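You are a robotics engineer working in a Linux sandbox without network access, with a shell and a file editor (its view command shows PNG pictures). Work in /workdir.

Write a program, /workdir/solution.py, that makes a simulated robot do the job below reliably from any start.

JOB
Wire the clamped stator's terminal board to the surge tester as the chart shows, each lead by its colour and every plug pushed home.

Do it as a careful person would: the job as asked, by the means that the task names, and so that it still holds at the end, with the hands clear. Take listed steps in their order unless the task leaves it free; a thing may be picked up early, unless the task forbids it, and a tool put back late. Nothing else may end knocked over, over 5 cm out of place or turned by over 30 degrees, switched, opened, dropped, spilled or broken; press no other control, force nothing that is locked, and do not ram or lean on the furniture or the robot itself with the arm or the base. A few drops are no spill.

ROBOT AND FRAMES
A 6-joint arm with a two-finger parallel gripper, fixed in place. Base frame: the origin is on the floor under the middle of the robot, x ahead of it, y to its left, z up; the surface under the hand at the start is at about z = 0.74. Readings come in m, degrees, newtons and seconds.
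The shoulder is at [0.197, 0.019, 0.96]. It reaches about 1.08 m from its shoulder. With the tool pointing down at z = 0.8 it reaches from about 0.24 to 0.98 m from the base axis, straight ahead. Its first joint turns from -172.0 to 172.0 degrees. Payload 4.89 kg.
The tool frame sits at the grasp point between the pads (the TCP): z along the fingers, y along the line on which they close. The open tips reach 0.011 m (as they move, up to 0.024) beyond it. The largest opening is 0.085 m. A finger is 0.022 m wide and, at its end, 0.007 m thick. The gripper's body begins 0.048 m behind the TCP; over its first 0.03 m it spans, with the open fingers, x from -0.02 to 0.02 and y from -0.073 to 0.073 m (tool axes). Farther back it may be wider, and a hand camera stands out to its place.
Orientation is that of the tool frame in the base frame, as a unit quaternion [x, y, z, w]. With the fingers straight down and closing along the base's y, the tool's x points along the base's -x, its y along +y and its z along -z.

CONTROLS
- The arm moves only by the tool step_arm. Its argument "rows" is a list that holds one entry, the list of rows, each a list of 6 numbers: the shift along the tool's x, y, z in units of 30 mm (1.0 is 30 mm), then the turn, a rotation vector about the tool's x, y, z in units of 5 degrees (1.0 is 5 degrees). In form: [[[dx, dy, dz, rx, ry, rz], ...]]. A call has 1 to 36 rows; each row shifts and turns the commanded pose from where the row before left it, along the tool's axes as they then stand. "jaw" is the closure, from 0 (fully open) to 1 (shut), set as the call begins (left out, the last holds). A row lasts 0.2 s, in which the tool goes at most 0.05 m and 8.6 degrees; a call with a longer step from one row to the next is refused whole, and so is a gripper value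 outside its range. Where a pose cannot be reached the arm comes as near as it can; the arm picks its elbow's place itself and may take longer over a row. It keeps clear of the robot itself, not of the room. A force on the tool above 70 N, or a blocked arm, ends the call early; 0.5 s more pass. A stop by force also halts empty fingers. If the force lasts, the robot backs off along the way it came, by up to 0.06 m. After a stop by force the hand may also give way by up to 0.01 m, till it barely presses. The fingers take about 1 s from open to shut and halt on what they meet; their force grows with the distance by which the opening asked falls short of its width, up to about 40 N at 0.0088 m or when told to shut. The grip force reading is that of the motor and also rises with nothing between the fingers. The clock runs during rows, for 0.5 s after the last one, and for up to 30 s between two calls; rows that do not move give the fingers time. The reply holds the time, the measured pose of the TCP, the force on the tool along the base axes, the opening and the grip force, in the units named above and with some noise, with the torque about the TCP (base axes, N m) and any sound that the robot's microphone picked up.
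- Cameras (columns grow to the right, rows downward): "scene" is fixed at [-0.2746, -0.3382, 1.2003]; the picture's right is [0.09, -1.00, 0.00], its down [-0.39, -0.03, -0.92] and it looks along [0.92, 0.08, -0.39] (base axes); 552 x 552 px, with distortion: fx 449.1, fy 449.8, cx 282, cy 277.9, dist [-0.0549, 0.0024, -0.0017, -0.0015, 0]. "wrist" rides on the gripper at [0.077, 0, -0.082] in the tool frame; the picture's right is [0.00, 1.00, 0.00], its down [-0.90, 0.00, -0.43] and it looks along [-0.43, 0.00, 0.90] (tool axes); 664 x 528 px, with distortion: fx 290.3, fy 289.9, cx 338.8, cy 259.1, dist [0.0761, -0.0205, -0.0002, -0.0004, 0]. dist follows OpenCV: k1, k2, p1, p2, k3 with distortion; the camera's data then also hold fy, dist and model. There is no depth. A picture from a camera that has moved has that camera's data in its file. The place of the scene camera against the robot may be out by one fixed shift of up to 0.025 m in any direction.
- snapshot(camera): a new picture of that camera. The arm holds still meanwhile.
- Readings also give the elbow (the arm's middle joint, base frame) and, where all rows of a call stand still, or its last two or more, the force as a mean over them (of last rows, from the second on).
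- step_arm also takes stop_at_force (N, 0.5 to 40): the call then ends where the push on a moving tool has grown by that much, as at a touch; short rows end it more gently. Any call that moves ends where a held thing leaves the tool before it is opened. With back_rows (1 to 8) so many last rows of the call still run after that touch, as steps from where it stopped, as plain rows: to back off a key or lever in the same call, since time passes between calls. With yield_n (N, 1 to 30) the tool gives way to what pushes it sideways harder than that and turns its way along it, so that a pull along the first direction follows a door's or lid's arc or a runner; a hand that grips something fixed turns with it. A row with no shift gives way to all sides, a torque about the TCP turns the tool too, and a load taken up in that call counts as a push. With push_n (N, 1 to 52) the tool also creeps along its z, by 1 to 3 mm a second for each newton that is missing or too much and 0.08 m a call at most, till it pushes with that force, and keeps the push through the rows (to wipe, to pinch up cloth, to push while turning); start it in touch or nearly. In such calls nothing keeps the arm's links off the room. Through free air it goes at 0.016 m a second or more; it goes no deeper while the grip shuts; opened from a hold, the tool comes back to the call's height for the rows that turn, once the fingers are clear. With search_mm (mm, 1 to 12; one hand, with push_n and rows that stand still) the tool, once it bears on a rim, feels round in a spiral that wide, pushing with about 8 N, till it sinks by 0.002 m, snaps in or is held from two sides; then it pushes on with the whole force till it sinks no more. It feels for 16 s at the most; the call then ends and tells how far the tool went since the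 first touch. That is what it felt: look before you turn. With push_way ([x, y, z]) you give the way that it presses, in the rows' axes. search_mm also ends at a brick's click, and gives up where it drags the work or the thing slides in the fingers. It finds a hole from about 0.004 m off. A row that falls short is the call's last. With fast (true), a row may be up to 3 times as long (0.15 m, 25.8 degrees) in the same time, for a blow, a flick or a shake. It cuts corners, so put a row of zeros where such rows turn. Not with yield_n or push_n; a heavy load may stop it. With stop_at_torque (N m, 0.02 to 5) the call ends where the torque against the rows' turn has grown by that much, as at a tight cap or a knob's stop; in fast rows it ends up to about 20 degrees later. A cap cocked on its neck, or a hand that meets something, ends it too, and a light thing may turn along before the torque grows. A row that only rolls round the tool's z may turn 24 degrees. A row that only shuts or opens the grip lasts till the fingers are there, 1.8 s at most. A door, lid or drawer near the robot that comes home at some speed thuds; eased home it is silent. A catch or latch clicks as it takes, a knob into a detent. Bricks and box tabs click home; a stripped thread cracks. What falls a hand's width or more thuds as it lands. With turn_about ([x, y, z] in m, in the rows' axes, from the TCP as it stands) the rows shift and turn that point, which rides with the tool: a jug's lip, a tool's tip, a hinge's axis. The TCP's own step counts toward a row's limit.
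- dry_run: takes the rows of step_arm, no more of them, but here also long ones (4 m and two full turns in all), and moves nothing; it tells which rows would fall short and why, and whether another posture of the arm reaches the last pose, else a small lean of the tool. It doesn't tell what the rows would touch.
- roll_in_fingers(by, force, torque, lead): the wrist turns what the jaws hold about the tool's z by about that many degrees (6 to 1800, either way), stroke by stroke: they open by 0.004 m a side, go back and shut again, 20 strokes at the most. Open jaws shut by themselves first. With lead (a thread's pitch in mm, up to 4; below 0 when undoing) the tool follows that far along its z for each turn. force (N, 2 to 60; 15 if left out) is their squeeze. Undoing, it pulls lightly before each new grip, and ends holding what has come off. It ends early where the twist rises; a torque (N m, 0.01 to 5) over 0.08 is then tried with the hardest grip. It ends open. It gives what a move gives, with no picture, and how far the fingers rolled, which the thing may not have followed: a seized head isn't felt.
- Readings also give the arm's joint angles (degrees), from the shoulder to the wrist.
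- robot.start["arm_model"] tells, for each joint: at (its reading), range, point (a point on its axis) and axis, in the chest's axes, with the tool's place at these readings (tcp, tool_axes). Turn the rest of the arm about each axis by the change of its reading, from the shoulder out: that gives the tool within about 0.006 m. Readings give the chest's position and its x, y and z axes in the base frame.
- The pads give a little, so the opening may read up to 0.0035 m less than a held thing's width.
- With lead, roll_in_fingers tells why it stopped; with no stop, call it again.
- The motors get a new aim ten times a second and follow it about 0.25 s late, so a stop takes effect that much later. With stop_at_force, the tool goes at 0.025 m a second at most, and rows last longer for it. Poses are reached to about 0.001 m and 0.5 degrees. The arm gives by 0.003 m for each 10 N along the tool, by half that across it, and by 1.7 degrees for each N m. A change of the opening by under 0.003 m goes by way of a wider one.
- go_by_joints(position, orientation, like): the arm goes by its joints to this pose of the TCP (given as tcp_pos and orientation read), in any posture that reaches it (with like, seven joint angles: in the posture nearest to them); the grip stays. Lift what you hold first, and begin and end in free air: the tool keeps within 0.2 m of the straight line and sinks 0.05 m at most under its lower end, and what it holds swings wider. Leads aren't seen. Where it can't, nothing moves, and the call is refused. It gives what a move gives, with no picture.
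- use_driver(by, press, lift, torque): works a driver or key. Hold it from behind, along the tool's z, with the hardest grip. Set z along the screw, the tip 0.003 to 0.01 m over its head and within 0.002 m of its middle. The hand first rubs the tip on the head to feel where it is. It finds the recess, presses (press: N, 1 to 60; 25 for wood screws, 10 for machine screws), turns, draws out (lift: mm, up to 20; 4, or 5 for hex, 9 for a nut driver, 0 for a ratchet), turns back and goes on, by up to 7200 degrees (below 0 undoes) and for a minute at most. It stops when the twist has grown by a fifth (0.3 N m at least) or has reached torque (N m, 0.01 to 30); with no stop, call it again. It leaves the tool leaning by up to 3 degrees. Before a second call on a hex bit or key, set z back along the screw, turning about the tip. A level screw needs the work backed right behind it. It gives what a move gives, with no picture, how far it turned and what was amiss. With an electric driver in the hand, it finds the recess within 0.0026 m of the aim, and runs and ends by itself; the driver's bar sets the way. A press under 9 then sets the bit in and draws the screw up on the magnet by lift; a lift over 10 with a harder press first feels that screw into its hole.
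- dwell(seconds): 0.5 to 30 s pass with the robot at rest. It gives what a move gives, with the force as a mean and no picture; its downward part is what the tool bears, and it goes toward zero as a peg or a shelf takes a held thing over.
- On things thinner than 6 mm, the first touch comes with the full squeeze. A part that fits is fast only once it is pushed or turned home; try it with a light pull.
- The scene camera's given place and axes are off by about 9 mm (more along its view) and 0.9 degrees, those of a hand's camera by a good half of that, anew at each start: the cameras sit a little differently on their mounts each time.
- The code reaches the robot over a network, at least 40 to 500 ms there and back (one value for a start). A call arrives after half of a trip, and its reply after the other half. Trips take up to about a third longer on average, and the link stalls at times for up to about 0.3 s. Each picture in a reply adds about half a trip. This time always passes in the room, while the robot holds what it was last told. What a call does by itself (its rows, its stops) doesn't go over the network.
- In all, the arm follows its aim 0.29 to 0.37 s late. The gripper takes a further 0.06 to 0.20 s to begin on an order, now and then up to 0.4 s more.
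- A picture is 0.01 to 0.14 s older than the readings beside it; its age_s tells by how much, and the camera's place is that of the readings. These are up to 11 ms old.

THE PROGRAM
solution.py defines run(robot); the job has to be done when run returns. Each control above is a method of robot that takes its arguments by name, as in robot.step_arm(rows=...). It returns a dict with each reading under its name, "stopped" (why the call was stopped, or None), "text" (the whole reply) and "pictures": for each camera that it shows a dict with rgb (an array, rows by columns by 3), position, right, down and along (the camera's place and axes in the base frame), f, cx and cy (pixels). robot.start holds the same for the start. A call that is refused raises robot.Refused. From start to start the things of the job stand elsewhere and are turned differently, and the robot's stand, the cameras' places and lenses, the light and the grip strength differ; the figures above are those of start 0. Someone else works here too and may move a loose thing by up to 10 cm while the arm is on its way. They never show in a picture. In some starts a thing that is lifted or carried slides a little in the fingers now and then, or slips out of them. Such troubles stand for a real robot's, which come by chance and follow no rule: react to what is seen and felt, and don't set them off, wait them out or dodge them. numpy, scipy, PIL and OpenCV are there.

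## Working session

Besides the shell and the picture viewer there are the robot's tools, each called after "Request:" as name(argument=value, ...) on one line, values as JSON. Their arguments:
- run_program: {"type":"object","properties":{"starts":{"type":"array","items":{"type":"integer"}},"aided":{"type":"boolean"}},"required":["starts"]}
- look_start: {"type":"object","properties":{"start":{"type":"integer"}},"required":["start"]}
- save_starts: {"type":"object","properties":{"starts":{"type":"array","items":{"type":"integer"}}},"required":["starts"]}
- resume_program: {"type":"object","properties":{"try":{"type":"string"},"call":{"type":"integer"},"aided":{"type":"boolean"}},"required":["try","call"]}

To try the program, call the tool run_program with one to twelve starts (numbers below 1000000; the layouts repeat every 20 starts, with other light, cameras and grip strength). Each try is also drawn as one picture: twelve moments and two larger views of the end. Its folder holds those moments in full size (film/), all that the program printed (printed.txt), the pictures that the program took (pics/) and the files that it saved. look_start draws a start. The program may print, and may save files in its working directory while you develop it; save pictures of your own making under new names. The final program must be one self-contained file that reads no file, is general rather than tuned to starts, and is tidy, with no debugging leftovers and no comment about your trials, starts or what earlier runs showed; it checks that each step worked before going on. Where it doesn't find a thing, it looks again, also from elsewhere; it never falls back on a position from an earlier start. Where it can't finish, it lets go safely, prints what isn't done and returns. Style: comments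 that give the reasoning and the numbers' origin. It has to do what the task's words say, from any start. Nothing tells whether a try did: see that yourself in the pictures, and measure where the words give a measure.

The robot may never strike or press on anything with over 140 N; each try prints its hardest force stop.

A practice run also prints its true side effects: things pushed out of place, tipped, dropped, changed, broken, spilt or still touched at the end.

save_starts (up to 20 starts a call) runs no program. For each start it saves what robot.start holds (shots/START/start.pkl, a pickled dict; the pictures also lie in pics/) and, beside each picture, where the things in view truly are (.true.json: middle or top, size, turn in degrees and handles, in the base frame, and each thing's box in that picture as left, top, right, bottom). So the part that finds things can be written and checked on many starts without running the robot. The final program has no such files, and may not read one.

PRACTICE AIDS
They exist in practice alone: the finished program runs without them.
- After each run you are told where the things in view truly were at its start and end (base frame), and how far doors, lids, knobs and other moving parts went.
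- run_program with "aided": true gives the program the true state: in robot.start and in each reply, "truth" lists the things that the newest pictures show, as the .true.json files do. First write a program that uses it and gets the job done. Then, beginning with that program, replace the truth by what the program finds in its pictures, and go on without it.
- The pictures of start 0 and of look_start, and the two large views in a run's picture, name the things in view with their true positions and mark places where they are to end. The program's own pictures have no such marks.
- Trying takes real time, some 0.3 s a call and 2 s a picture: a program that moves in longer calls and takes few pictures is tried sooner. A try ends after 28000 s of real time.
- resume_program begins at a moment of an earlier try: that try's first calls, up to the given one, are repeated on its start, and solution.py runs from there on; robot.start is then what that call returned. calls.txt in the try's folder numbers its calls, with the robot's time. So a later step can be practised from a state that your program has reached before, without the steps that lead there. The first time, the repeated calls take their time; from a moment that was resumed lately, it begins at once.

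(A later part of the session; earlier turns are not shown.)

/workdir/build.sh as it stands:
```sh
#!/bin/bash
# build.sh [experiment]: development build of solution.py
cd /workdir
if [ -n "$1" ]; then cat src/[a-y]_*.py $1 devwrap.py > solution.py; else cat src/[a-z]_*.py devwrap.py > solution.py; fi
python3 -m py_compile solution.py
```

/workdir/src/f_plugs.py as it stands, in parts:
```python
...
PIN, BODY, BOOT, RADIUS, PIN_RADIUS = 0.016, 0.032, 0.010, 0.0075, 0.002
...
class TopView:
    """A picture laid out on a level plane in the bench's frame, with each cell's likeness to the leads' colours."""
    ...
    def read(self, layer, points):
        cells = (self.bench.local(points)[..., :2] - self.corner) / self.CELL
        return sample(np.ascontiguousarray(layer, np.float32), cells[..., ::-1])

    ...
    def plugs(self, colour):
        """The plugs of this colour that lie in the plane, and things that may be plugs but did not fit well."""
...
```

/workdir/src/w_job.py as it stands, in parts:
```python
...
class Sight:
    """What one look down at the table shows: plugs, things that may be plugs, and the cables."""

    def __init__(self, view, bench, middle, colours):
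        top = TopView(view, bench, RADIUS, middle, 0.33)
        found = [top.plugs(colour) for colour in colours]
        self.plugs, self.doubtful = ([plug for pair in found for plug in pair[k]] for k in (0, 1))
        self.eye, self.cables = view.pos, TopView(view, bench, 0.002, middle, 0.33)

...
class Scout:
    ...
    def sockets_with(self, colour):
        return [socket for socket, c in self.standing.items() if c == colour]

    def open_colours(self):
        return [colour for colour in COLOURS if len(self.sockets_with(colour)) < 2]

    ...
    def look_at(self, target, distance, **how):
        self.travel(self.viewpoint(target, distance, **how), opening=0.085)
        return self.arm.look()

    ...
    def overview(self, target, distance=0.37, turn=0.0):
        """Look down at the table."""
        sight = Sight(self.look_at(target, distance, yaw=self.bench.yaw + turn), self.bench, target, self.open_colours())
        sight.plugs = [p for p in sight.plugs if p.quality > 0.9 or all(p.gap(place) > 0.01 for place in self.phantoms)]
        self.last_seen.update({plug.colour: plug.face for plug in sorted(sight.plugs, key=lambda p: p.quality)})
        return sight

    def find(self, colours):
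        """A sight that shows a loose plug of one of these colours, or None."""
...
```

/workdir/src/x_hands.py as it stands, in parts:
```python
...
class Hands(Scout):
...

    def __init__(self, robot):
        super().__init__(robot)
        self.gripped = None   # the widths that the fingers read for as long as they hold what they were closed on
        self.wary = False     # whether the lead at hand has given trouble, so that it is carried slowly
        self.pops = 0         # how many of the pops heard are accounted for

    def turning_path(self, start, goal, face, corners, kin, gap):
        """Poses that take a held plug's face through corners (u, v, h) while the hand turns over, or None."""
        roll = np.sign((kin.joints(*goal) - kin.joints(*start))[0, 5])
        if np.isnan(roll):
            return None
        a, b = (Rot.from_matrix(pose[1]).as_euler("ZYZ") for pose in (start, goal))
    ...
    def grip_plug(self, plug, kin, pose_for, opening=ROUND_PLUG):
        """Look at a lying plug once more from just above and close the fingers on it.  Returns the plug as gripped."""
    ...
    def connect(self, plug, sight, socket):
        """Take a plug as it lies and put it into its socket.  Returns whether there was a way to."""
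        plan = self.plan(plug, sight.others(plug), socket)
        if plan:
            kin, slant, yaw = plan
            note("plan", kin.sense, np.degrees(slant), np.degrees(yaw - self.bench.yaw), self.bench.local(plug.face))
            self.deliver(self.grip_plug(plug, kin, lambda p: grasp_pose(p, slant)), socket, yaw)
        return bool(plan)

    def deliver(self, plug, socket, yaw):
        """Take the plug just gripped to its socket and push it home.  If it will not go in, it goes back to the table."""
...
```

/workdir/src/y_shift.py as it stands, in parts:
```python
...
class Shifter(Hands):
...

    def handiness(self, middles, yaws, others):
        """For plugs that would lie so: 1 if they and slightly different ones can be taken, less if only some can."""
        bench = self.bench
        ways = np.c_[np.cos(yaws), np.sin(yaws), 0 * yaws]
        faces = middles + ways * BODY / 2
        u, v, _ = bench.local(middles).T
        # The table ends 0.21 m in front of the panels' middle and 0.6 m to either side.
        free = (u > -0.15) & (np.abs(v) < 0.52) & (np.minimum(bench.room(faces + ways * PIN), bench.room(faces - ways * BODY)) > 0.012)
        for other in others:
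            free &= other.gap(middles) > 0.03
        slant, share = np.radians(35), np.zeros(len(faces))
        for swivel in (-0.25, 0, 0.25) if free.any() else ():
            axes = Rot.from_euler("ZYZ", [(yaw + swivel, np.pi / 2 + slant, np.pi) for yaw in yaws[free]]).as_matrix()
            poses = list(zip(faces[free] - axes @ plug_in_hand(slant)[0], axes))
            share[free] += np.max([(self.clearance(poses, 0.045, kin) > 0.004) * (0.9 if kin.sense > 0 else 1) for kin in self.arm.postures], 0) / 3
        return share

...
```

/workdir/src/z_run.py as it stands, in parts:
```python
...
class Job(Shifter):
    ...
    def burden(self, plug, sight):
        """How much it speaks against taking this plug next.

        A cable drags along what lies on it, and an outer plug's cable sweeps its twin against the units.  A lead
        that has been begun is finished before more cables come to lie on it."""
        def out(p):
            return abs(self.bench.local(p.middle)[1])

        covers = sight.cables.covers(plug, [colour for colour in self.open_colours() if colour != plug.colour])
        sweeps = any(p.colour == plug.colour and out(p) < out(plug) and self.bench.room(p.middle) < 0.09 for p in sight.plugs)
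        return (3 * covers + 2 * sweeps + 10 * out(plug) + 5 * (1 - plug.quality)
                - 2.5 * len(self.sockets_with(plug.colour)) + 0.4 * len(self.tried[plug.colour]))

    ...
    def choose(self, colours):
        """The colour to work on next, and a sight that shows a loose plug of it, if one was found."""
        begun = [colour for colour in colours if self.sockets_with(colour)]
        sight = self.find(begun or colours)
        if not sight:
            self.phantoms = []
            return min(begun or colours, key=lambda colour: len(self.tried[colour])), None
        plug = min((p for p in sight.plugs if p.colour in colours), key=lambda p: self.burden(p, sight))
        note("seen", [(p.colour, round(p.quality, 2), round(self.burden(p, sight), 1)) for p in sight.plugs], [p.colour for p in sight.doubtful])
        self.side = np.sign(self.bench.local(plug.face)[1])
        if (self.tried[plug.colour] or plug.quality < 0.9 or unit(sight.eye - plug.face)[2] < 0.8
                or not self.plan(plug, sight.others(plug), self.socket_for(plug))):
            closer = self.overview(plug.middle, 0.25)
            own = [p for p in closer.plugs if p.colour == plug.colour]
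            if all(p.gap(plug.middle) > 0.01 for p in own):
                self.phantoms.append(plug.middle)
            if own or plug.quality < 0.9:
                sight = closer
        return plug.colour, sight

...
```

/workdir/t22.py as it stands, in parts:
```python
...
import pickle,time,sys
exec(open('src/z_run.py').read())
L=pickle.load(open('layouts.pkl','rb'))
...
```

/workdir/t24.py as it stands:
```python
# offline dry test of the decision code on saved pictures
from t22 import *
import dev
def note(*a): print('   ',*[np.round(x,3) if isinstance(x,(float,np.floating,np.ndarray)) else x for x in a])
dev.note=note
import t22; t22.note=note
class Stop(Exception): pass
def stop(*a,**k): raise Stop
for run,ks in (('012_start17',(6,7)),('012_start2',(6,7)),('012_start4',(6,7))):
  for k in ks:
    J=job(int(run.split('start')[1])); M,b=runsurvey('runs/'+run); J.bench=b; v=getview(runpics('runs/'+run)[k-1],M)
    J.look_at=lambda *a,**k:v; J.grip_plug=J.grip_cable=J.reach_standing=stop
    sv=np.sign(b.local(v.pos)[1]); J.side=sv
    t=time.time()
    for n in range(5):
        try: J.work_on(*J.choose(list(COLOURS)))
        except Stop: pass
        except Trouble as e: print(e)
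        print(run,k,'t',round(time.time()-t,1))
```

```bash
cd /workdir && python3 - <<'EOF'
p='src/w_job.py'; s=open(p).read()
s=s.replace('''    def __init__(self, view, bench, middle, colours):
        top = TopView(view, bench, RADIUS, middle, 0.33)
        found = [top.plugs(colour) for colour in colours]
        self.plugs, self.doubtful = ([plug for pair in found for plug in pair[k]] for k in (0, 1))
''','''    def __init__(self, view, bench, middle, loose):
        """`loose` tells how many plugs of each colour there are to find."""
        top = TopView(view, bench, RADIUS, middle, 0.33)
        self.plugs, self.doubtful = [], []
        for colour, count in loose.items():
            sure, doubtful = top.plugs(colour)
            self.plugs += sure[:count]
            self.doubtful += doubtful if len(sure) < count else []
''')
s=s.replace('''        sight = Sight(self.look_at(target, distance, yaw=self.bench.yaw + turn), self.bench, target, self.open_colours())
''','''        loose = {colour: 2 - len(self.sockets_with(colour)) for colour in self.open_colours()}
        sight = Sight(self.look_at(target, distance, yaw=self.bench.yaw + turn), self.bench, target, loose)
''')
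open(p,'w').write(s)
p='src/y_shift.py'; s=open(p).read()
a=s.index("    def __init__(self, robot):"); b=s.index("    def handiness(")
s=s[:a]+s[b:]
open(p,'w').write(s)
p='src/x_hands.py'; s=open(p).read()
s=s.replace('''        self.pops = 0         # how many of the pops heard are accounted for
''','''        self.pops = 0         # how many of the pops heard are accounted for
        self.spots = []       # where something has been gripped or laid since the last plug went home

    def worn(self, points, radius):
        """How often each of these places has been tried in vain."""
        return sum((np.linalg.norm(points - spot, axis=-1) < radius for spot in self.spots), np.zeros(np.shape(points)[:-1]))
''')
s=s.replace('''            self.deliver(self.grip_plug(plug, kin, lambda p''','''            self.spots.append(plug.middle)
            self.deliver(self.grip_plug(plug, kin, lambda p''')
open(p,'w').write(s)
p='src/z_run.py'; s=open(p).read()
s=s.replace('''        return (3 * covers + 2 * sweeps + 10 * out(plug) + 5 * (1 - plug.quality)
''','''        return (3 * covers + 2 * sweeps + 10 * out(plug) + 5 * (1 - plug.quality) + 0.5 * self.worn(plug.middle, 0.01)
''')
s=s.replace('''        note("seen", [(p.colour, round(p.quality, 2), round(self.burden(p, sight), 1)) for p in sight.plugs], [p.colour for p in sight.doubtful])''','''        note("seen", *["%s %.2f %.1f," % (p.colour[:3], p.quality, self.burden(p, sight)) for p in sight.plugs], [p.colour[:3] for p in sight.doubtful])''')
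open(p,'w').write(s)
EOF
./build.sh; timeout 100 python3 t24.py 2>&1 | head -8 | cut -c1-200
```

```text
(no output)
```

Request:
run_program(starts=[2,4,17,13,14,9,5,7,10,16,18,19], aided=true)

```text
start 2: the program ran to its end; ended at 955 s after 285 calls; force stops 0; side effects: none; picture: runs/013_start2/film.png
truly, at the start (base frame, m): red test lead middle [0.492, 0.569, 0.743]; red plug middle [0.632, 0.577, 0.747], turned -94.0 degrees; red plug middle [0.629, 0.539, 0.747], turned -94.0 degrees; yellow test lead middle [0.515, -0.028, 0.745]; yellow plug middle [0.648, 0.022, 0.747], turned -71.0 degrees; yellow plug middle [0.651, -0.016, 0.747], turned -88.0 degrees; blue test lead middle [0.599, 0.474, 0.743]; blue plug middle [0.734, 0.51, 0.747], turned -83.0 degrees; blue plug middle [0.739, 0.472, 0.747], turned -83.0 degrees; black test lead middle [0.67, -0.182, 0.743]; black plug middle [0.796, -0.12, 0.747], turned -71.0 degrees; black plug middle [0.808, -0.156, 0.747], turned -71.0 degrees; white test lead middle [0.589, 0.621, 0.743]; white plug middle [0.724, 0.6, 0.747], turned -100.0 degrees; white plug middle [0.718, 0.562, 0.747], turned -100.0 degrees; green test lead middle [0.56, -0.008, 0.744]
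truly, at the end (base frame, m): red test lead middle [0.534, 0.254, 0.81]; red plug middle [0.616, 0.181, 0.793], turned 72.0 degrees; red plug middle [0.564, 0.367, 0.793], turned 167.0 degrees; yellow test lead middle [0.527, 0.21, 0.799]; yellow plug middle [0.616, 0.137, 0.793], turned 28.0 degrees; yellow plug middle [0.564, 0.323, 0.793], turned 16.0 degrees; blue test lead middle [0.656, 0.221, 0.834]; blue plug middle [0.616, 0.093, 0.793], turned -160.0 degrees; blue plug middle [0.564, 0.279, 0.793], turned 132.0 degrees; black test lead middle [0.654, 0.203, 0.851]; black plug middle [0.564, 0.181, 0.793], turned 37.0 degrees; black plug middle [0.616, 0.323, 0.794], turned -84.0 degrees; white test lead middle [0.543, 0.241, 0.815]; white plug middle [0.564, 0.137, 0.793], turned 77.0 degrees; white plug middle [0.616, 0.279, 0.793], turned 153.0 degrees; green test lead middle [0.541, 0.232, 0.816]
Trying again: the plug has slid in the fingers

start 4: the program ran to its end; ended at 930 s after 276 calls; force stops 0; side effects: none; picture: runs/013_start4/film.png
truly, at the start (base frame, m): red test lead middle [0.85, -0.003, 0.743]; red plug middle [0.986, -0.032, 0.747], turned -115.0 degrees; red plug middle [0.976, -0.068, 0.747], turned -109.0 degrees; yellow test lead middle [0.449, -0.299, 0.743]; yellow plug middle [0.549, -0.397, 0.747], turned -142.0 degrees; yellow plug middle [0.519, -0.421, 0.747], turned -142.0 degrees; blue test lead middle [0.825, 0.033, 0.745]; blue plug middle [0.905, -0.082, 0.747], turned -150.0 degrees; blue plug middle [0.871, -0.1, 0.747], turned -152.0 degrees; black test lead middle [0.33, -0.392, 0.743]; black plug middle [0.408, -0.509, 0.747], turned -154.0 degrees; black plug middle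 [0.373, -0.526, 0.747], turned -154.0 degrees; white test lead middle [0.889, 0.174, 0.743]; white plug middle [1.014, 0.11, 0.747], turned -125.0 degrees; white plug middle [0.992, 0.079, 0.747], turned -125.0 degrees; green test lead middle [0.459, -0.445, 0.743]
truly, at the end (base frame, m): red test lead middle [0.637, -0.152, 0.807]; red plug middle [0.634, -0.237, 0.793], turned 50.0 degrees; red plug middle [0.729, -0.069, 0.793], turned 126.0 degrees; yellow test lead middle [0.584, -0.164, 0.8]; yellow plug middle [0.603, -0.268, 0.793], turned -2.0 degrees; yellow plug middle [0.698, -0.1, 0.793], turned -2.0 degrees; blue test lead middle [0.693, -0.229, 0.843]; blue plug middle [0.572, -0.299, 0.793], turned 160.0 degrees; blue plug middle [0.667, -0.131, 0.793], turned 101.0 degrees; black test lead middle [0.674, -0.252, 0.837]; black plug middle [0.597, -0.2, 0.793], turned -7.0 degrees; black plug middle [0.734, -0.137, 0.794], turned -91.0 degrees; white test lead middle [0.615, -0.126, 0.838]; white plug middle [0.566, -0.231, 0.793], turned 159.0 degrees; white plug middle [0.704, -0.168, 0.793], turned 115.0 degrees; green test lead middle [0.647, -0.148, 0.804]

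start 17: the program ran to its end; ended at 1903 s after 498 calls; force stops 0; side effects: none; picture: runs/013_start17/film.png
truly, at the start (base frame, m): red test lead middle [0.658, -0.42, 0.743]; red plug middle [0.68, -0.558, 0.747], turned -178.0 degrees; red plug middle [0.642, -0.559, 0.747], turned -178.0 degrees; yellow test lead middle [0.146, -0.359, 0.743]; yellow plug middle [0.099, -0.493, 0.747], turned 144.0 degrees; yellow plug middle [0.067, -0.471, 0.747], turned 144.0 degrees; blue test lead middle [0.609, -0.316, 0.743]; blue plug middle [0.604, -0.456, 0.747], turned 170.0 degrees; blue plug middle [0.566, -0.45, 0.747], turned 170.0 degrees; black test lead middle [-0.069, -0.452, 0.743]; black plug middle [-0.067, -0.592, 0.747], turned 173.0 degrees; black plug middle [-0.105, -0.588, 0.747], turned 173.0 degrees; white test lead middle [0.768, -0.45, 0.743]; white plug middle [0.788, -0.589, 0.747], turned -179.0 degrees; white plug middle [0.75, -0.589, 0.747], turned -179.0 degrees; green test lead middle [0.038, -0.465, 0.743]
truly, at the end (base frame, m): red test lead middle [0.347, -0.409, 0.808]; red plug middle [0.281, -0.466, 0.793], turned 104.0 degrees; red plug middle [0.467, -0.414, 0.793], turned 82.0 degrees; yellow test lead middle [0.358, -0.502, 0.848]; yellow plug middle [0.237, -0.466, 0.793], turned -142.0 degrees; yellow plug middle [0.423, -0.414, 0.793], turned 133.0 degrees; blue test lead middle [0.331, -0.498, 0.841]; blue plug middle [0.193, -0.466, 0.793], turned 123.0 degrees; blue plug middle [0.379, -0.414, 0.793], turned 77.0 degrees; black test lead middle [0.289, -0.493, 0.836]; black plug middle [0.281, -0.414, 0.793], turned -49.0 degrees; black plug middle [0.423, -0.466, 0.793],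 turned -80.0 degrees; white test lead middle [0.5, -0.422, 0.785]; white plug middle [0.683, -0.478, 0.748], turned -106.0 degrees; white plug middle [0.379, -0.466, 0.793], turned 70.0 degrees; green test lead middle [0.323, -0.433, 0.813]
Trying again: there is no room for the hand at the plug
DEV TIME LIMIT

start 13: the program ran to its end; ended at 1199 s after 409 calls; force stops 0; side effects: none; picture: runs/013_start13/film.png
truly, at the start (base frame, m): red test lead middle [0.404, 0.484, 0.743]; red plug middle [0.539, 0.522, 0.747], turned -82.0 degrees; red plug middle [0.544, 0.484, 0.747], turned -82.0 degrees; yellow test lead middle [0.357, -0.011, 0.743]; yellow plug middle [0.495, -0.033, 0.747], turned -107.0 degrees; yellow plug middle [0.484, -0.07, 0.747], turned -107.0 degrees; blue test lead middle [0.467, 0.384, 0.743]; blue plug middle [0.598, 0.424, 0.747], turned -75.0 degrees; blue plug middle [0.608, 0.387, 0.747], turned -75.0 degrees; black test lead middle [0.323, -0.286, 0.743]; black plug middle [0.456, -0.242, 0.747], turned -80.0 degrees; black plug middle [0.463, -0.279, 0.747], turned -80.0 degrees; white test lead middle [0.446, 0.574, 0.743]; white plug middle [0.585, 0.595, 0.747], turned -89.0 degrees; white plug middle [0.585, 0.557, 0.747], turned -89.0 degrees; green test lead middle [0.453, -0.09, 0.743]
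truly, at the end (base frame, m): red test lead middle [0.391, 0.212, 0.808]; red plug middle [0.466, 0.131, 0.794], turned -106.0 degrees; red plug middle [0.414, 0.317, 0.793], turned 40.0 degrees; yellow test lead middle [0.381, 0.154, 0.802]; yellow plug middle [0.466, 0.087, 0.793], turned 33.0 degrees; yellow plug middle [0.414, 0.273, 0.793], turned 35.0 degrees; blue test lead middle [0.506, 0.162, 0.829]; blue plug middle [0.414, 0.229, 0.793], turned 139.0 degrees; blue plug middle [0.466, 0.044, 0.793], turned -171.0 degrees; black test lead middle [0.384, 0.217, 0.798]; black plug middle [0.414, 0.131, 0.793], turned 141.0 degrees; black plug middle [0.466, 0.273, 0.793], turned 46.0 degrees; white test lead middle [0.375, 0.19, 0.818]; white plug middle [0.414, 0.088, 0.793], turned -152.0 degrees; white plug middle [0.466, 0.229, 0.793], turned 159.0 degrees; green test lead middle [0.397, 0.19, 0.804]
Trying again: the fingers closed to 0.3 mm, not on what they were meant for alone

start 14: the program ran to its end; ended at 1905 s after 582 calls; force stops 0; side effects: none; picture: runs/013_start14/film.png
truly, at the start (base frame, m): red test lead middle [0.351, 0.711, 0.746]; red plug middle [0.491, 0.734, 0.747], turned -86.0 degrees; red plug middle [0.487, 0.692, 0.748], turned -88.0 degrees; yellow test lead middle [0.334, 0.176, 0.743]; yellow plug middle [0.474, 0.177, 0.747], turned -97.0 degrees; yellow plug middle [0.469, 0.139, 0.747], turned -97.0 degrees; blue test lead middle [0.377, 0.66, 0.745]; blue plug middle [0.515, 0.644, 0.747], turned -101.0 degrees; blue plug middle [0.507, 0.611, 0.747], turned -103.0 degrees; black test lead middle [0.353, 0.024, 0.744]; black plug middle [0.48, -0.035, 0.748], turned -124.0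 degrees; black plug middle [0.459, -0.068, 0.748], turned -123.0 degrees; white test lead middle [0.407, 0.752, 0.744]; white plug middle [0.507, 0.85, 0.747], turned -55.0 degrees; white plug middle [0.531, 0.821, 0.747], turned -53.0 degrees; green test lead middle [0.391, -0.021, 0.744]
truly, at the end (base frame, m): red test lead middle [0.318, 0.655, 0.749]; red plug middle [0.363, 0.653, 0.747], turned -167.0 degrees; red plug middle [0.377, 0.803, 0.748], turned -11.0 degrees; yellow test lead middle [0.46, 0.418, 0.828]; yellow plug middle [0.466, 0.287, 0.794], turned -151.0 degrees; yellow plug middle [0.414, 0.473, 0.793], turned 132.0 degrees; blue test lead middle [0.407, 0.383, 0.828]; blue plug middle [0.466, 0.243, 0.793], turned -174.0 degrees; blue plug middle [0.414, 0.429, 0.793], turned 126.0 degrees; black test lead middle [0.415, 0.341, 0.821]; black plug middle [0.414, 0.331, 0.793], turned 50.0 degrees; black plug middle [0.466, 0.473, 0.793], turned 63.0 degrees; white test lead middle [0.363, 0.484, 0.768]; white plug middle [0.322, 0.62, 0.748], turned 7.0 degrees; white plug middle [0.35, 0.614, 0.748], turned 8.0 degrees; green test lead middle [0.397, 0.368, 0.815]
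Trying again: the fingers closed to 0.0 mm, not on what they were meant for alone
Trying again: a move was refused: it found no way there; nothing moved
Trying again: a move was refused: it found no way there; nothing moved
Trying again: a move was refused: it found no way there; nothing moved
Trying again: a move was refused: it found no way there; nothing moved
Trying again: a move was refused: it found no way there; nothing moved
Trying again: a move was refused: it found no way there; nothing moved
Trying again: a move was refused: it found no way there; nothing moved
Trying again: a move was refused: it found no way there; nothing moved
Trying again: a move was refused: it found no way there; nothing moved
Trying again: a move was refused: it found no way there; nothing moved
Trying again: a move was refused: it found no way there; nothing moved
Trying again: a move was refused: it found no way there; nothing moved
Trying again: a move was refused: it found no way there; nothing moved
Trying again: a move was refused: it found no way there; nothing moved
Trying again: a move was refused: it found no way there; nothing moved
Trying again: a move was refused: it found no way there; nothing moved
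Trying again: a move was refused: it found no way there; nothing moved
Trying again: a move was refused: it found no way there; nothing moved
DEV TIME LIMIT

start 9: the program ran to its end; ended at 1098 s after 325 calls; force stops 0; side effects: none; picture: runs/013_start9/film.png
truly, at the start (base frame, m): red test lead middle [0.684, 0.123, 0.743]; red plug middle [0.734, -0.008, 0.747], turned -167.0 degrees; red plug middle [0.697, -0.017, 0.747], turned -167.0 degrees; yellow test lead middle [0.225, -0.298, 0.743]; yellow plug middle [0.333, -0.387, 0.747], turned -137.0 degrees; yellow plug middle [0.305, -0.413, 0.747], turned -137.0 degrees; blue test lead middle [0.624, -0.029, 0.743]; blue plug middle [0.723, -0.128, 0.747], turned -143.0 degrees; blue plug middle [0.692, -0.151, 0.747], turned -143.0 degrees; black test lead middle [0.072, -0.533, 0.743]; black plug middle [0.211, -0.551, 0.747], turned -105.0 degrees; black plug middle [0.201, -0.588, 0.747], turned -105.0 degrees; white test lead middle [0.825, 0.178, 0.743]; white plug middle [0.873, 0.046, 0.747], turned -168.0 degrees; white plug middle [0.836, 0.038, 0.747], turned -168.0 degrees; green test lead middle [0.122, -0.363, 0.743]
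truly, at the end (base frame, m): red test lead middle [0.455, -0.16, 0.818]; red plug middle [0.457, -0.272, 0.794], turned -150.0 degrees; red plug middle [0.552, -0.104, 0.793], turned -7.0 degrees; yellow test lead middle [0.405, -0.2, 0.802]; yellow plug middle [0.521, -0.135, 0.793], turned 177.0 degrees; yellow plug middle [0.426, -0.303, 0.793], turned -9.0 degrees; blue test lead middle [0.52, -0.269, 0.84]; blue plug middle [0.395, -0.334, 0.794], turned 108.0 degrees; blue plug middle [0.49, -0.166, 0.793], turned 99.0 degrees; black test lead middle [0.518, -0.254, 0.801]; black plug middle [0.558, -0.172, 0.793], turned -92.0 degrees; black plug middle [0.421, -0.236, 0.793], turned 97.0 degrees; white test lead middle [0.442, -0.164, 0.833]; white plug middle [0.39, -0.266, 0.793], turned 99.0 degrees; white plug middle [0.527, -0.203, 0.793], turned 118.0 degrees; green test lead middle [0.439, -0.172, 0.788]
Trying again: the hand was stopped on its way: stopped in row 9: the force on the tool changed by as much as was asked; the commanded pose now lies on the row's line, as far along as the tool got

start 5: the program ran to its end; ended at 1345 s after 411 calls; force stops 0; side effects: none; picture: runs/013_start5/film.png
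truly, at the start (base frame, m): red test lead middle [0.901, -0.1, 0.743]; red plug middle [1.029, -0.157, 0.747], turned -122.0 degrees; red plug middle [1.009, -0.189, 0.747], turned -122.0 degrees; yellow test lead middle [0.476, -0.365, 0.743]; yellow plug middle [0.568, -0.471, 0.747], turned -147.0 degrees; yellow plug middle [0.536, -0.492, 0.747], turned -147.0 degrees; blue test lead middle [0.75, -0.032, 0.743]; blue plug middle [0.877, -0.089, 0.748], turned -122.0 degrees; blue plug middle [0.858, -0.122, 0.747], turned -122.0 degrees; black test lead middle [0.205, -0.562, 0.743]; black plug middle [0.345, -0.573, 0.747], turned -103.0 degrees; black plug middle [0.337, -0.611, 0.747], turned -102.0 degrees; white test lead middle [0.914, 0.053, 0.743]; white plug middle [1.013, -0.046, 0.747], turned -143.0 degrees; white plug middle [0.983, -0.069, 0.747], turned -143.0 degrees; green test lead middle [0.33, -0.417, 0.743]
truly, at the end (base frame, m): red test lead middle [0.641, -0.231, 0.815]; red plug middle [0.634, -0.308, 0.793], turned 73.0 degrees; red plug middle [0.729, -0.139, 0.793], turned 125.0 degrees; yellow test lead middle [0.599, -0.232, 0.797]; yellow plug middle [0.698, -0.17, 0.793], turned 107.0 degrees; yellow plug middle [0.603, -0.339, 0.793], turned -10.0 degrees; blue test lead middle [0.697, -0.305, 0.843]; blue plug middle [0.572, -0.37, 0.793], turned 106.0 degrees; blue plug middle [0.667, -0.202, 0.793], turned 96.0 degrees; black test lead middle [0.675, -0.323, 0.837]; black plug middle [0.597, -0.271, 0.793], turned -6.0 degrees; black plug middle [0.735, -0.207, 0.793], turned -76.0 degrees; white test lead middle [0.621, -0.199, 0.84]; white plug middle [0.566, -0.302, 0.793], turned 82.0 degrees; white plug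 middle [0.704, -0.238, 0.793], turned 113.0 degrees; green test lead middle [0.665, -0.285, 0.821]
Trying again: the fingers closed to 0.0 mm, not on what they were meant for alone

start 7: the program ran to its end; ended at 1413 s after 417 calls; force stops 0; side effects: none; picture: runs/013_start7/film.png
truly, at the start (base frame, m): red test lead middle [0.767, 0.117, 0.743]; red plug middle [0.893, 0.057, 0.747], turned -123.0 degrees; red plug middle [0.872, 0.025, 0.747], turned -123.0 degrees; yellow test lead middle [0.37, -0.302, 0.743]; yellow plug middle [0.504, -0.34, 0.747], turned -113.0 degrees; yellow plug middle [0.489, -0.375, 0.747], turned -113.0 degrees; blue test lead middle [0.782, 0.005, 0.743]; blue plug middle [0.894, -0.08, 0.747], turned -135.0 degrees; blue plug middle [0.867, -0.107, 0.747], turned -135.0 degrees; black test lead middle [0.262, -0.416, 0.743]; black plug middle [0.384, -0.486, 0.747], turned -128.0 degrees; black plug middle [0.36, -0.517, 0.747], turned -128.0 degrees; white test lead middle [0.99, 0.117, 0.743]; white plug middle [1.081, 0.01, 0.747], turned -148.0 degrees; white plug middle [1.049, -0.01, 0.747], turned -148.0 degrees; green test lead middle [0.344, -0.376, 0.743]
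truly, at the end (base frame, m): red test lead middle [0.602, -0.118, 0.805]; red plug middle [0.599, -0.202, 0.793], turned 63.0 degrees; red plug middle [0.694, -0.034, 0.793], turned 138.0 degrees; yellow test lead middle [0.561, -0.132, 0.797]; yellow plug middle [0.568, -0.233, 0.793], turned -10.0 degrees; yellow plug middle [0.662, -0.065, 0.793], turned -10.0 degrees; blue test lead middle [0.572, -0.119, 0.812]; blue plug middle [0.631, -0.096, 0.793], turned 93.0 degrees; blue plug middle [0.537, -0.264, 0.794], turned -98.0 degrees; black test lead middle [0.65, -0.202, 0.835]; black plug middle [0.562, -0.165, 0.793], turned 1.0 degrees; black plug middle [0.699, -0.101, 0.793], turned -134.0 degrees; white test lead middle [0.568, -0.095, 0.814]; white plug middle [0.531, -0.196, 0.793], turned -179.0 degrees; white plug middle [0.668, -0.132, 0.793], turned 60.0 degrees; green test lead middle [0.655, -0.188, 0.847]
Trying again: the plug has slid in the fingers

start 10: the program ran to its end; ended at 1078 s after 319 calls; force stops 0; side effects: none; picture: runs/013_start10/film.png
truly, at the start (base frame, m): red test lead middle [0.81, -0.013, 0.743]; red plug middle [0.927, -0.068, 0.747], turned -102.0 degrees; red plug middle [0.918, -0.104, 0.747], turned -102.0 degrees; yellow test lead middle [0.311, -0.316, 0.743]; yellow plug middle [0.44, -0.371, 0.747], turned -121.0 degrees; yellow plug middle [0.42, -0.404, 0.747], turned -121.0 degrees; blue test lead middle [0.603, 0.104, 0.743]; blue plug middle [0.723, 0.032, 0.747], turned -129.0 degrees; blue plug middle [0.699, 0.003, 0.747], turned -129.0 degrees; black test lead middle [0.249, -0.548, 0.743]; black plug middle [0.389, -0.565, 0.747], turned -105.0 degrees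; black plug middle [0.379, -0.602, 0.747], turned -105.0 degrees; white test lead middle [0.871, 0.127, 0.743]; white plug middle [0.974, 0.032, 0.747], turned -140.0 degrees; white plug middle [0.945, 0.007, 0.747], turned -140.0 degrees; green test lead middle [0.335, -0.405, 0.743]
truly, at the end (base frame, m): red test lead middle [0.539, -0.114, 0.807]; red plug middle [0.528, -0.202, 0.793], turned 69.0 degrees; red plug middle [0.623, -0.033, 0.793], turned 124.0 degrees; yellow test lead middle [0.491, -0.126, 0.796]; yellow plug middle [0.497, -0.233, 0.793], turned -12.0 degrees; yellow plug middle [0.592, -0.064, 0.793], turned -28.0 degrees; blue test lead middle [0.584, -0.184, 0.845]; blue plug middle [0.466, -0.264, 0.793], turned -130.0 degrees; blue plug middle [0.561, -0.096, 0.793], turned 83.0 degrees; black test lead middle [0.576, -0.213, 0.832]; black plug middle [0.491, -0.165, 0.793], turned -5.0 degrees; black plug middle [0.628, -0.101, 0.793], turned -113.0 degrees; white test lead middle [0.497, -0.108, 0.825]; white plug middle [0.597, -0.132, 0.793], turned 118.0 degrees; white plug middle [0.46, -0.196, 0.793], turned 22.0 degrees; green test lead middle [0.508, -0.11, 0.809]
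Trying again: there is no way from here to the socket

start 16: the program ran to its end; ended at 1901 s after 540 calls; force stops 0; side effects: none; picture: runs/013_start16/film.png
truly, at the start (base frame, m): red test lead middle [0.688, -0.219, 0.743]; red plug middle [0.807, -0.291, 0.747], turned -129.0 degrees; red plug middle [0.784, -0.321, 0.747], turned -129.0 degrees; yellow test lead middle [0.183, -0.534, 0.743]; yellow plug middle [0.314, -0.582, 0.747], turned -118.0 degrees; yellow plug middle [0.299, -0.615, 0.748], turned -118.0 degrees; blue test lead middle [0.629, -0.264, 0.743]; blue plug middle [0.736, -0.354, 0.747], turned -138.0 degrees; blue plug middle [0.708, -0.38, 0.747], turned -138.0 degrees; black test lead middle [0.278, -0.688, 0.743]; black plug middle [0.332, -0.818, 0.747], turned -165.0 degrees; black plug middle [0.295, -0.828, 0.747], turned -165.0 degrees; white test lead middle [0.699, -0.025, 0.743]; white plug middle [0.809, -0.113, 0.747], turned -136.0 degrees; white plug middle [0.781, -0.139, 0.747], turned -136.0 degrees; green test lead middle [0.257, -0.606, 0.745]
truly, at the end (base frame, m): red test lead middle [0.689, -0.217, 0.743]; red plug middle [0.807, -0.291, 0.748], turned -129.0 degrees; red plug middle [0.78, -0.327, 0.748], turned -134.0 degrees; yellow test lead middle [0.38, -0.37, 0.808]; yellow plug middle [0.391, -0.48, 0.793], turned -7.0 degrees; yellow plug middle [0.486, -0.312, 0.793], turned -31.0 degrees; blue test lead middle [0.472, -0.448, 0.825]; blue plug middle [0.455, -0.343, 0.793], turned 102.0 degrees; blue plug middle [0.36, -0.511, 0.793], turned 139.0 degrees; black test lead middle [0.52, -0.417, 0.834]; black plug middle [0.385, -0.412, 0.793], turned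 142.0 degrees; black plug middle [0.523, -0.349, 0.793], turned 57.0 degrees; white test lead middle [0.394, -0.373, 0.797]; white plug middle [0.354, -0.443, 0.793], turned 12.0 degrees; white plug middle [0.491, -0.38, 0.793], turned 55.0 degrees; green test lead middle [0.392, -0.373, 0.801]
Trying again: the fingers closed to 16.3 mm, not on what they were meant for alone
Trying again: no loose black plug was seen
Trying again: the fingers did not get down beside the plug
Trying again: no loose black plug was seen
Trying again: the fingers did not get down beside the plug
Trying again: the fingers did not get down beside the plug
DEV TIME LIMIT

start 18: the program ran to its end; ended at 1902 s after 559 calls; force stops 0; side effects: surge lead red b is still touched; picture: runs/013_start18/film.png
truly, at the start (base frame, m): red test lead middle [0.721, 0.154, 0.744]; red plug middle [0.768, 0.021, 0.747], turned -165.0 degrees; red plug middle [0.712, 0.013, 0.748], turned -178.0 degrees; yellow test lead middle [0.344, -0.256, 0.754]; yellow plug middle [0.418, -0.369, 0.747], turned 36.0 degrees; blue test lead middle [0.697, 0.058, 0.743]; blue plug middle [0.772, -0.061, 0.747], turned -157.0 degrees; blue plug middle [0.737, -0.076, 0.747], turned -157.0 degrees; black test lead middle [0.184, -0.436, 0.743]; black plug middle [0.276, -0.542, 0.747], turned -147.0 degrees; black plug middle [0.244, -0.563, 0.747], turned -147.0 degrees; white test lead middle [0.777, 0.179, 0.744]; white plug middle [0.887, 0.097, 0.747], turned -136.0 degrees; white plug middle [0.866, 0.068, 0.747], turned -138.0 degrees; green test lead middle [0.235, -0.29, 0.743]; green plug middle [0.294, -0.418, 0.747], turned -162.0 degrees
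truly, at the end (base frame, m): red test lead middle [0.649, 0.074, 0.768]; red plug middle [0.787, 0.026, 0.748], turned -146.0 degrees; red plug middle [0.617, -0.036, 0.785], turned 73.0 degrees; yellow test lead middle [0.471, -0.144, 0.81]; yellow plug middle [0.587, -0.069, 0.793], turned 173.0 degrees; blue test lead middle [0.69, 0.054, 0.743]; blue plug middle [0.74, -0.074, 0.747], turned -164.0 degrees; blue plug middle [0.725, -0.081, 0.747], turned -156.0 degrees; black test lead middle [0.54, -0.225, 0.842]; black plug middle [0.456, -0.2, 0.793], turned -12.0 degrees; black plug middle [0.624, -0.106, 0.793], turned -74.0 degrees; white test lead middle [0.744, 0.125, 0.744]; white plug middle [0.886, 0.099, 0.748], turned -114.0 degrees; white plug middle [0.866, 0.064, 0.748], turned -105.0 degrees; green test lead middle [0.655, -0.162, 0.796]; green plug middle [0.752, -0.041, 0.748], turned 55.0 degrees
Trying again: the plug has slid in the fingers
Trying again: the plug has slid in the fingers
Trying again: the plug has slid in the fingers
Trying again: the plug has slid in the fingers
Trying again: the plug has slid in the fingers
Trying again: the plug did not go into its socket
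DEV TIME LIMIT

start 19: the program ran to its end; ended at 1214 s after 364 calls; force stops 0; side effects: none; picture: runs/013_start19/film.png
truly, at the start (base frame, m): red test lead middle [0.975, -0.016, 0.743]; red plug middle [1.048, -0.136, 0.747], turned -156.0 degrees; red plug middle [1.013, -0.151, 0.747], turned -156.0 degrees; yellow test lead middle [0.513, -0.332, 0.743]; blue test lead middle [0.71, 0.074, 0.743]; blue plug middle [0.839, 0.02, 0.747], turned -121.0 degrees; blue plug middle [0.819, -0.013, 0.747], turned -121.0 degrees; black test lead middle [0.287, -0.342, 0.743]; black plug middle [0.384, -0.443, 0.747], turned -144.0 degrees; black plug middle [0.353, -0.466, 0.747], turned -144.0 degrees; white test lead middle [1.055, 0.14, 0.743]; white plug middle [1.104, 0.009, 0.747], turned -167.0 degrees; white plug middle [1.066, 0.0, 0.747], turned -167.0 degrees; green test lead middle [0.408, -0.431, 0.743]; green plug middle [0.513, -0.509, 0.747], turned -117.0 degrees; green plug middle [0.495, -0.543, 0.747], turned -117.0 degrees
truly, at the end (base frame, m): red test lead middle [0.641, -0.147, 0.811]; red plug middle [0.634, -0.237, 0.793], turned 158.0 degrees; red plug middle [0.729, -0.069, 0.793], turned 115.0 degrees; yellow test lead middle [0.583, -0.189, 0.814]; yellow plug middle [0.698, -0.1, 0.793], turned 120.0 degrees; yellow plug middle [0.603, -0.268, 0.793], turned -14.0 degrees; blue test lead middle [0.693, -0.226, 0.84]; blue plug middle [0.572, -0.299, 0.793], turned 148.0 degrees; blue plug middle [0.667, -0.131, 0.793], turned 97.0 degrees; black test lead middle [0.682, -0.252, 0.834]; black plug middle [0.597, -0.2, 0.793], turned -10.0 degrees; black plug middle [0.735, -0.137, 0.793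], turned -108.0 degrees; white test lead middle [0.604, -0.14, 0.814]; white plug middle [0.704, -0.168, 0.793], turned 119.0 degrees; white plug middle [0.566, -0.232, 0.794], turned 51.0 degrees; green test lead middle [0.613, -0.148, 0.795]
Trying again: there is no room for the hand at the plug
Trying again: there is no room for the hand at the plug
```

```bash
cd /workdir && ls && ls runs | tail -20 && wc -l src/*.py && cat nt.sh build.sh
```

```text
__pycache__
build.sh
dev.py
devwrap.py
exp0.py
exp1.py
exp2.py
exp3.py
exp4.py
exp5.py
exp6.py
exp7.py
held.pkl
layouts.pkl
lib.py
mkres.py
mont.py
nt.sh
pics
pm.py
runs
shots
solution.py
src
src_old1
src_old2
start0
t1.py
t10.py
t11.py
t12.py
t13.py
t14.py
t15.py
t16.py
t17.py
t18.py
t19.py
t2.py
t20.py
t21.py
t22.py
t23.py
t24.py
t3.py
t4.py
t5.py
t6.py
t7.py
t8.py
t9.py
tl.py
v
010_start6
011_start12
012_start0
012_start1
012_start12
012_start17
012_start2
012_start4
013_start10
013_start13
013_start14
013_start16
013_start17
013_start18
013_start19
013_start2
013_start4
013_start5
013_start7
013_start9
   80 src/a_head.py
  210 src/b_arm.py
  113 src/c_sockets.py
   51 src/d_bench.py
   70 src/e_chart.py
  243 src/f_plugs.py
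  247 src/w_job.py
  344 src/x_hands.py
  246 src/y_shift.py
  140 src/z_run.py
 1744 total
#!/bin/bash
# nt.sh RUN [from to]: notes without noise
grep -v -E "~  \['stops so far[^']*'\]$|~  \['heard: snap'\]" runs/$1/notes.txt | sed -E "s/'stops so far[^']*'//; s/stopped in row ([0-9]+): the force on the tool changed by as much a/force row \1/; s/  +/ /g; s/([0-9]\.[0-9]{3})[0-9]/\1/g" | awk -v a=${2:-0} -v b=${3:-99999} '{n=substr($1,2)+0; if(n>=a&&n<=b)print}' | cut -c1-170
#!/bin/bash
# build.sh [experiment]: development build of solution.py
cd /workdir
if [ -n "$1" ]; then cat src/[a-y]_*.py $1 devwrap.py > solution.py; else cat src/[a-z]_*.py devwrap.py > solution.py; fi
python3 -m py_compile solution.py
```

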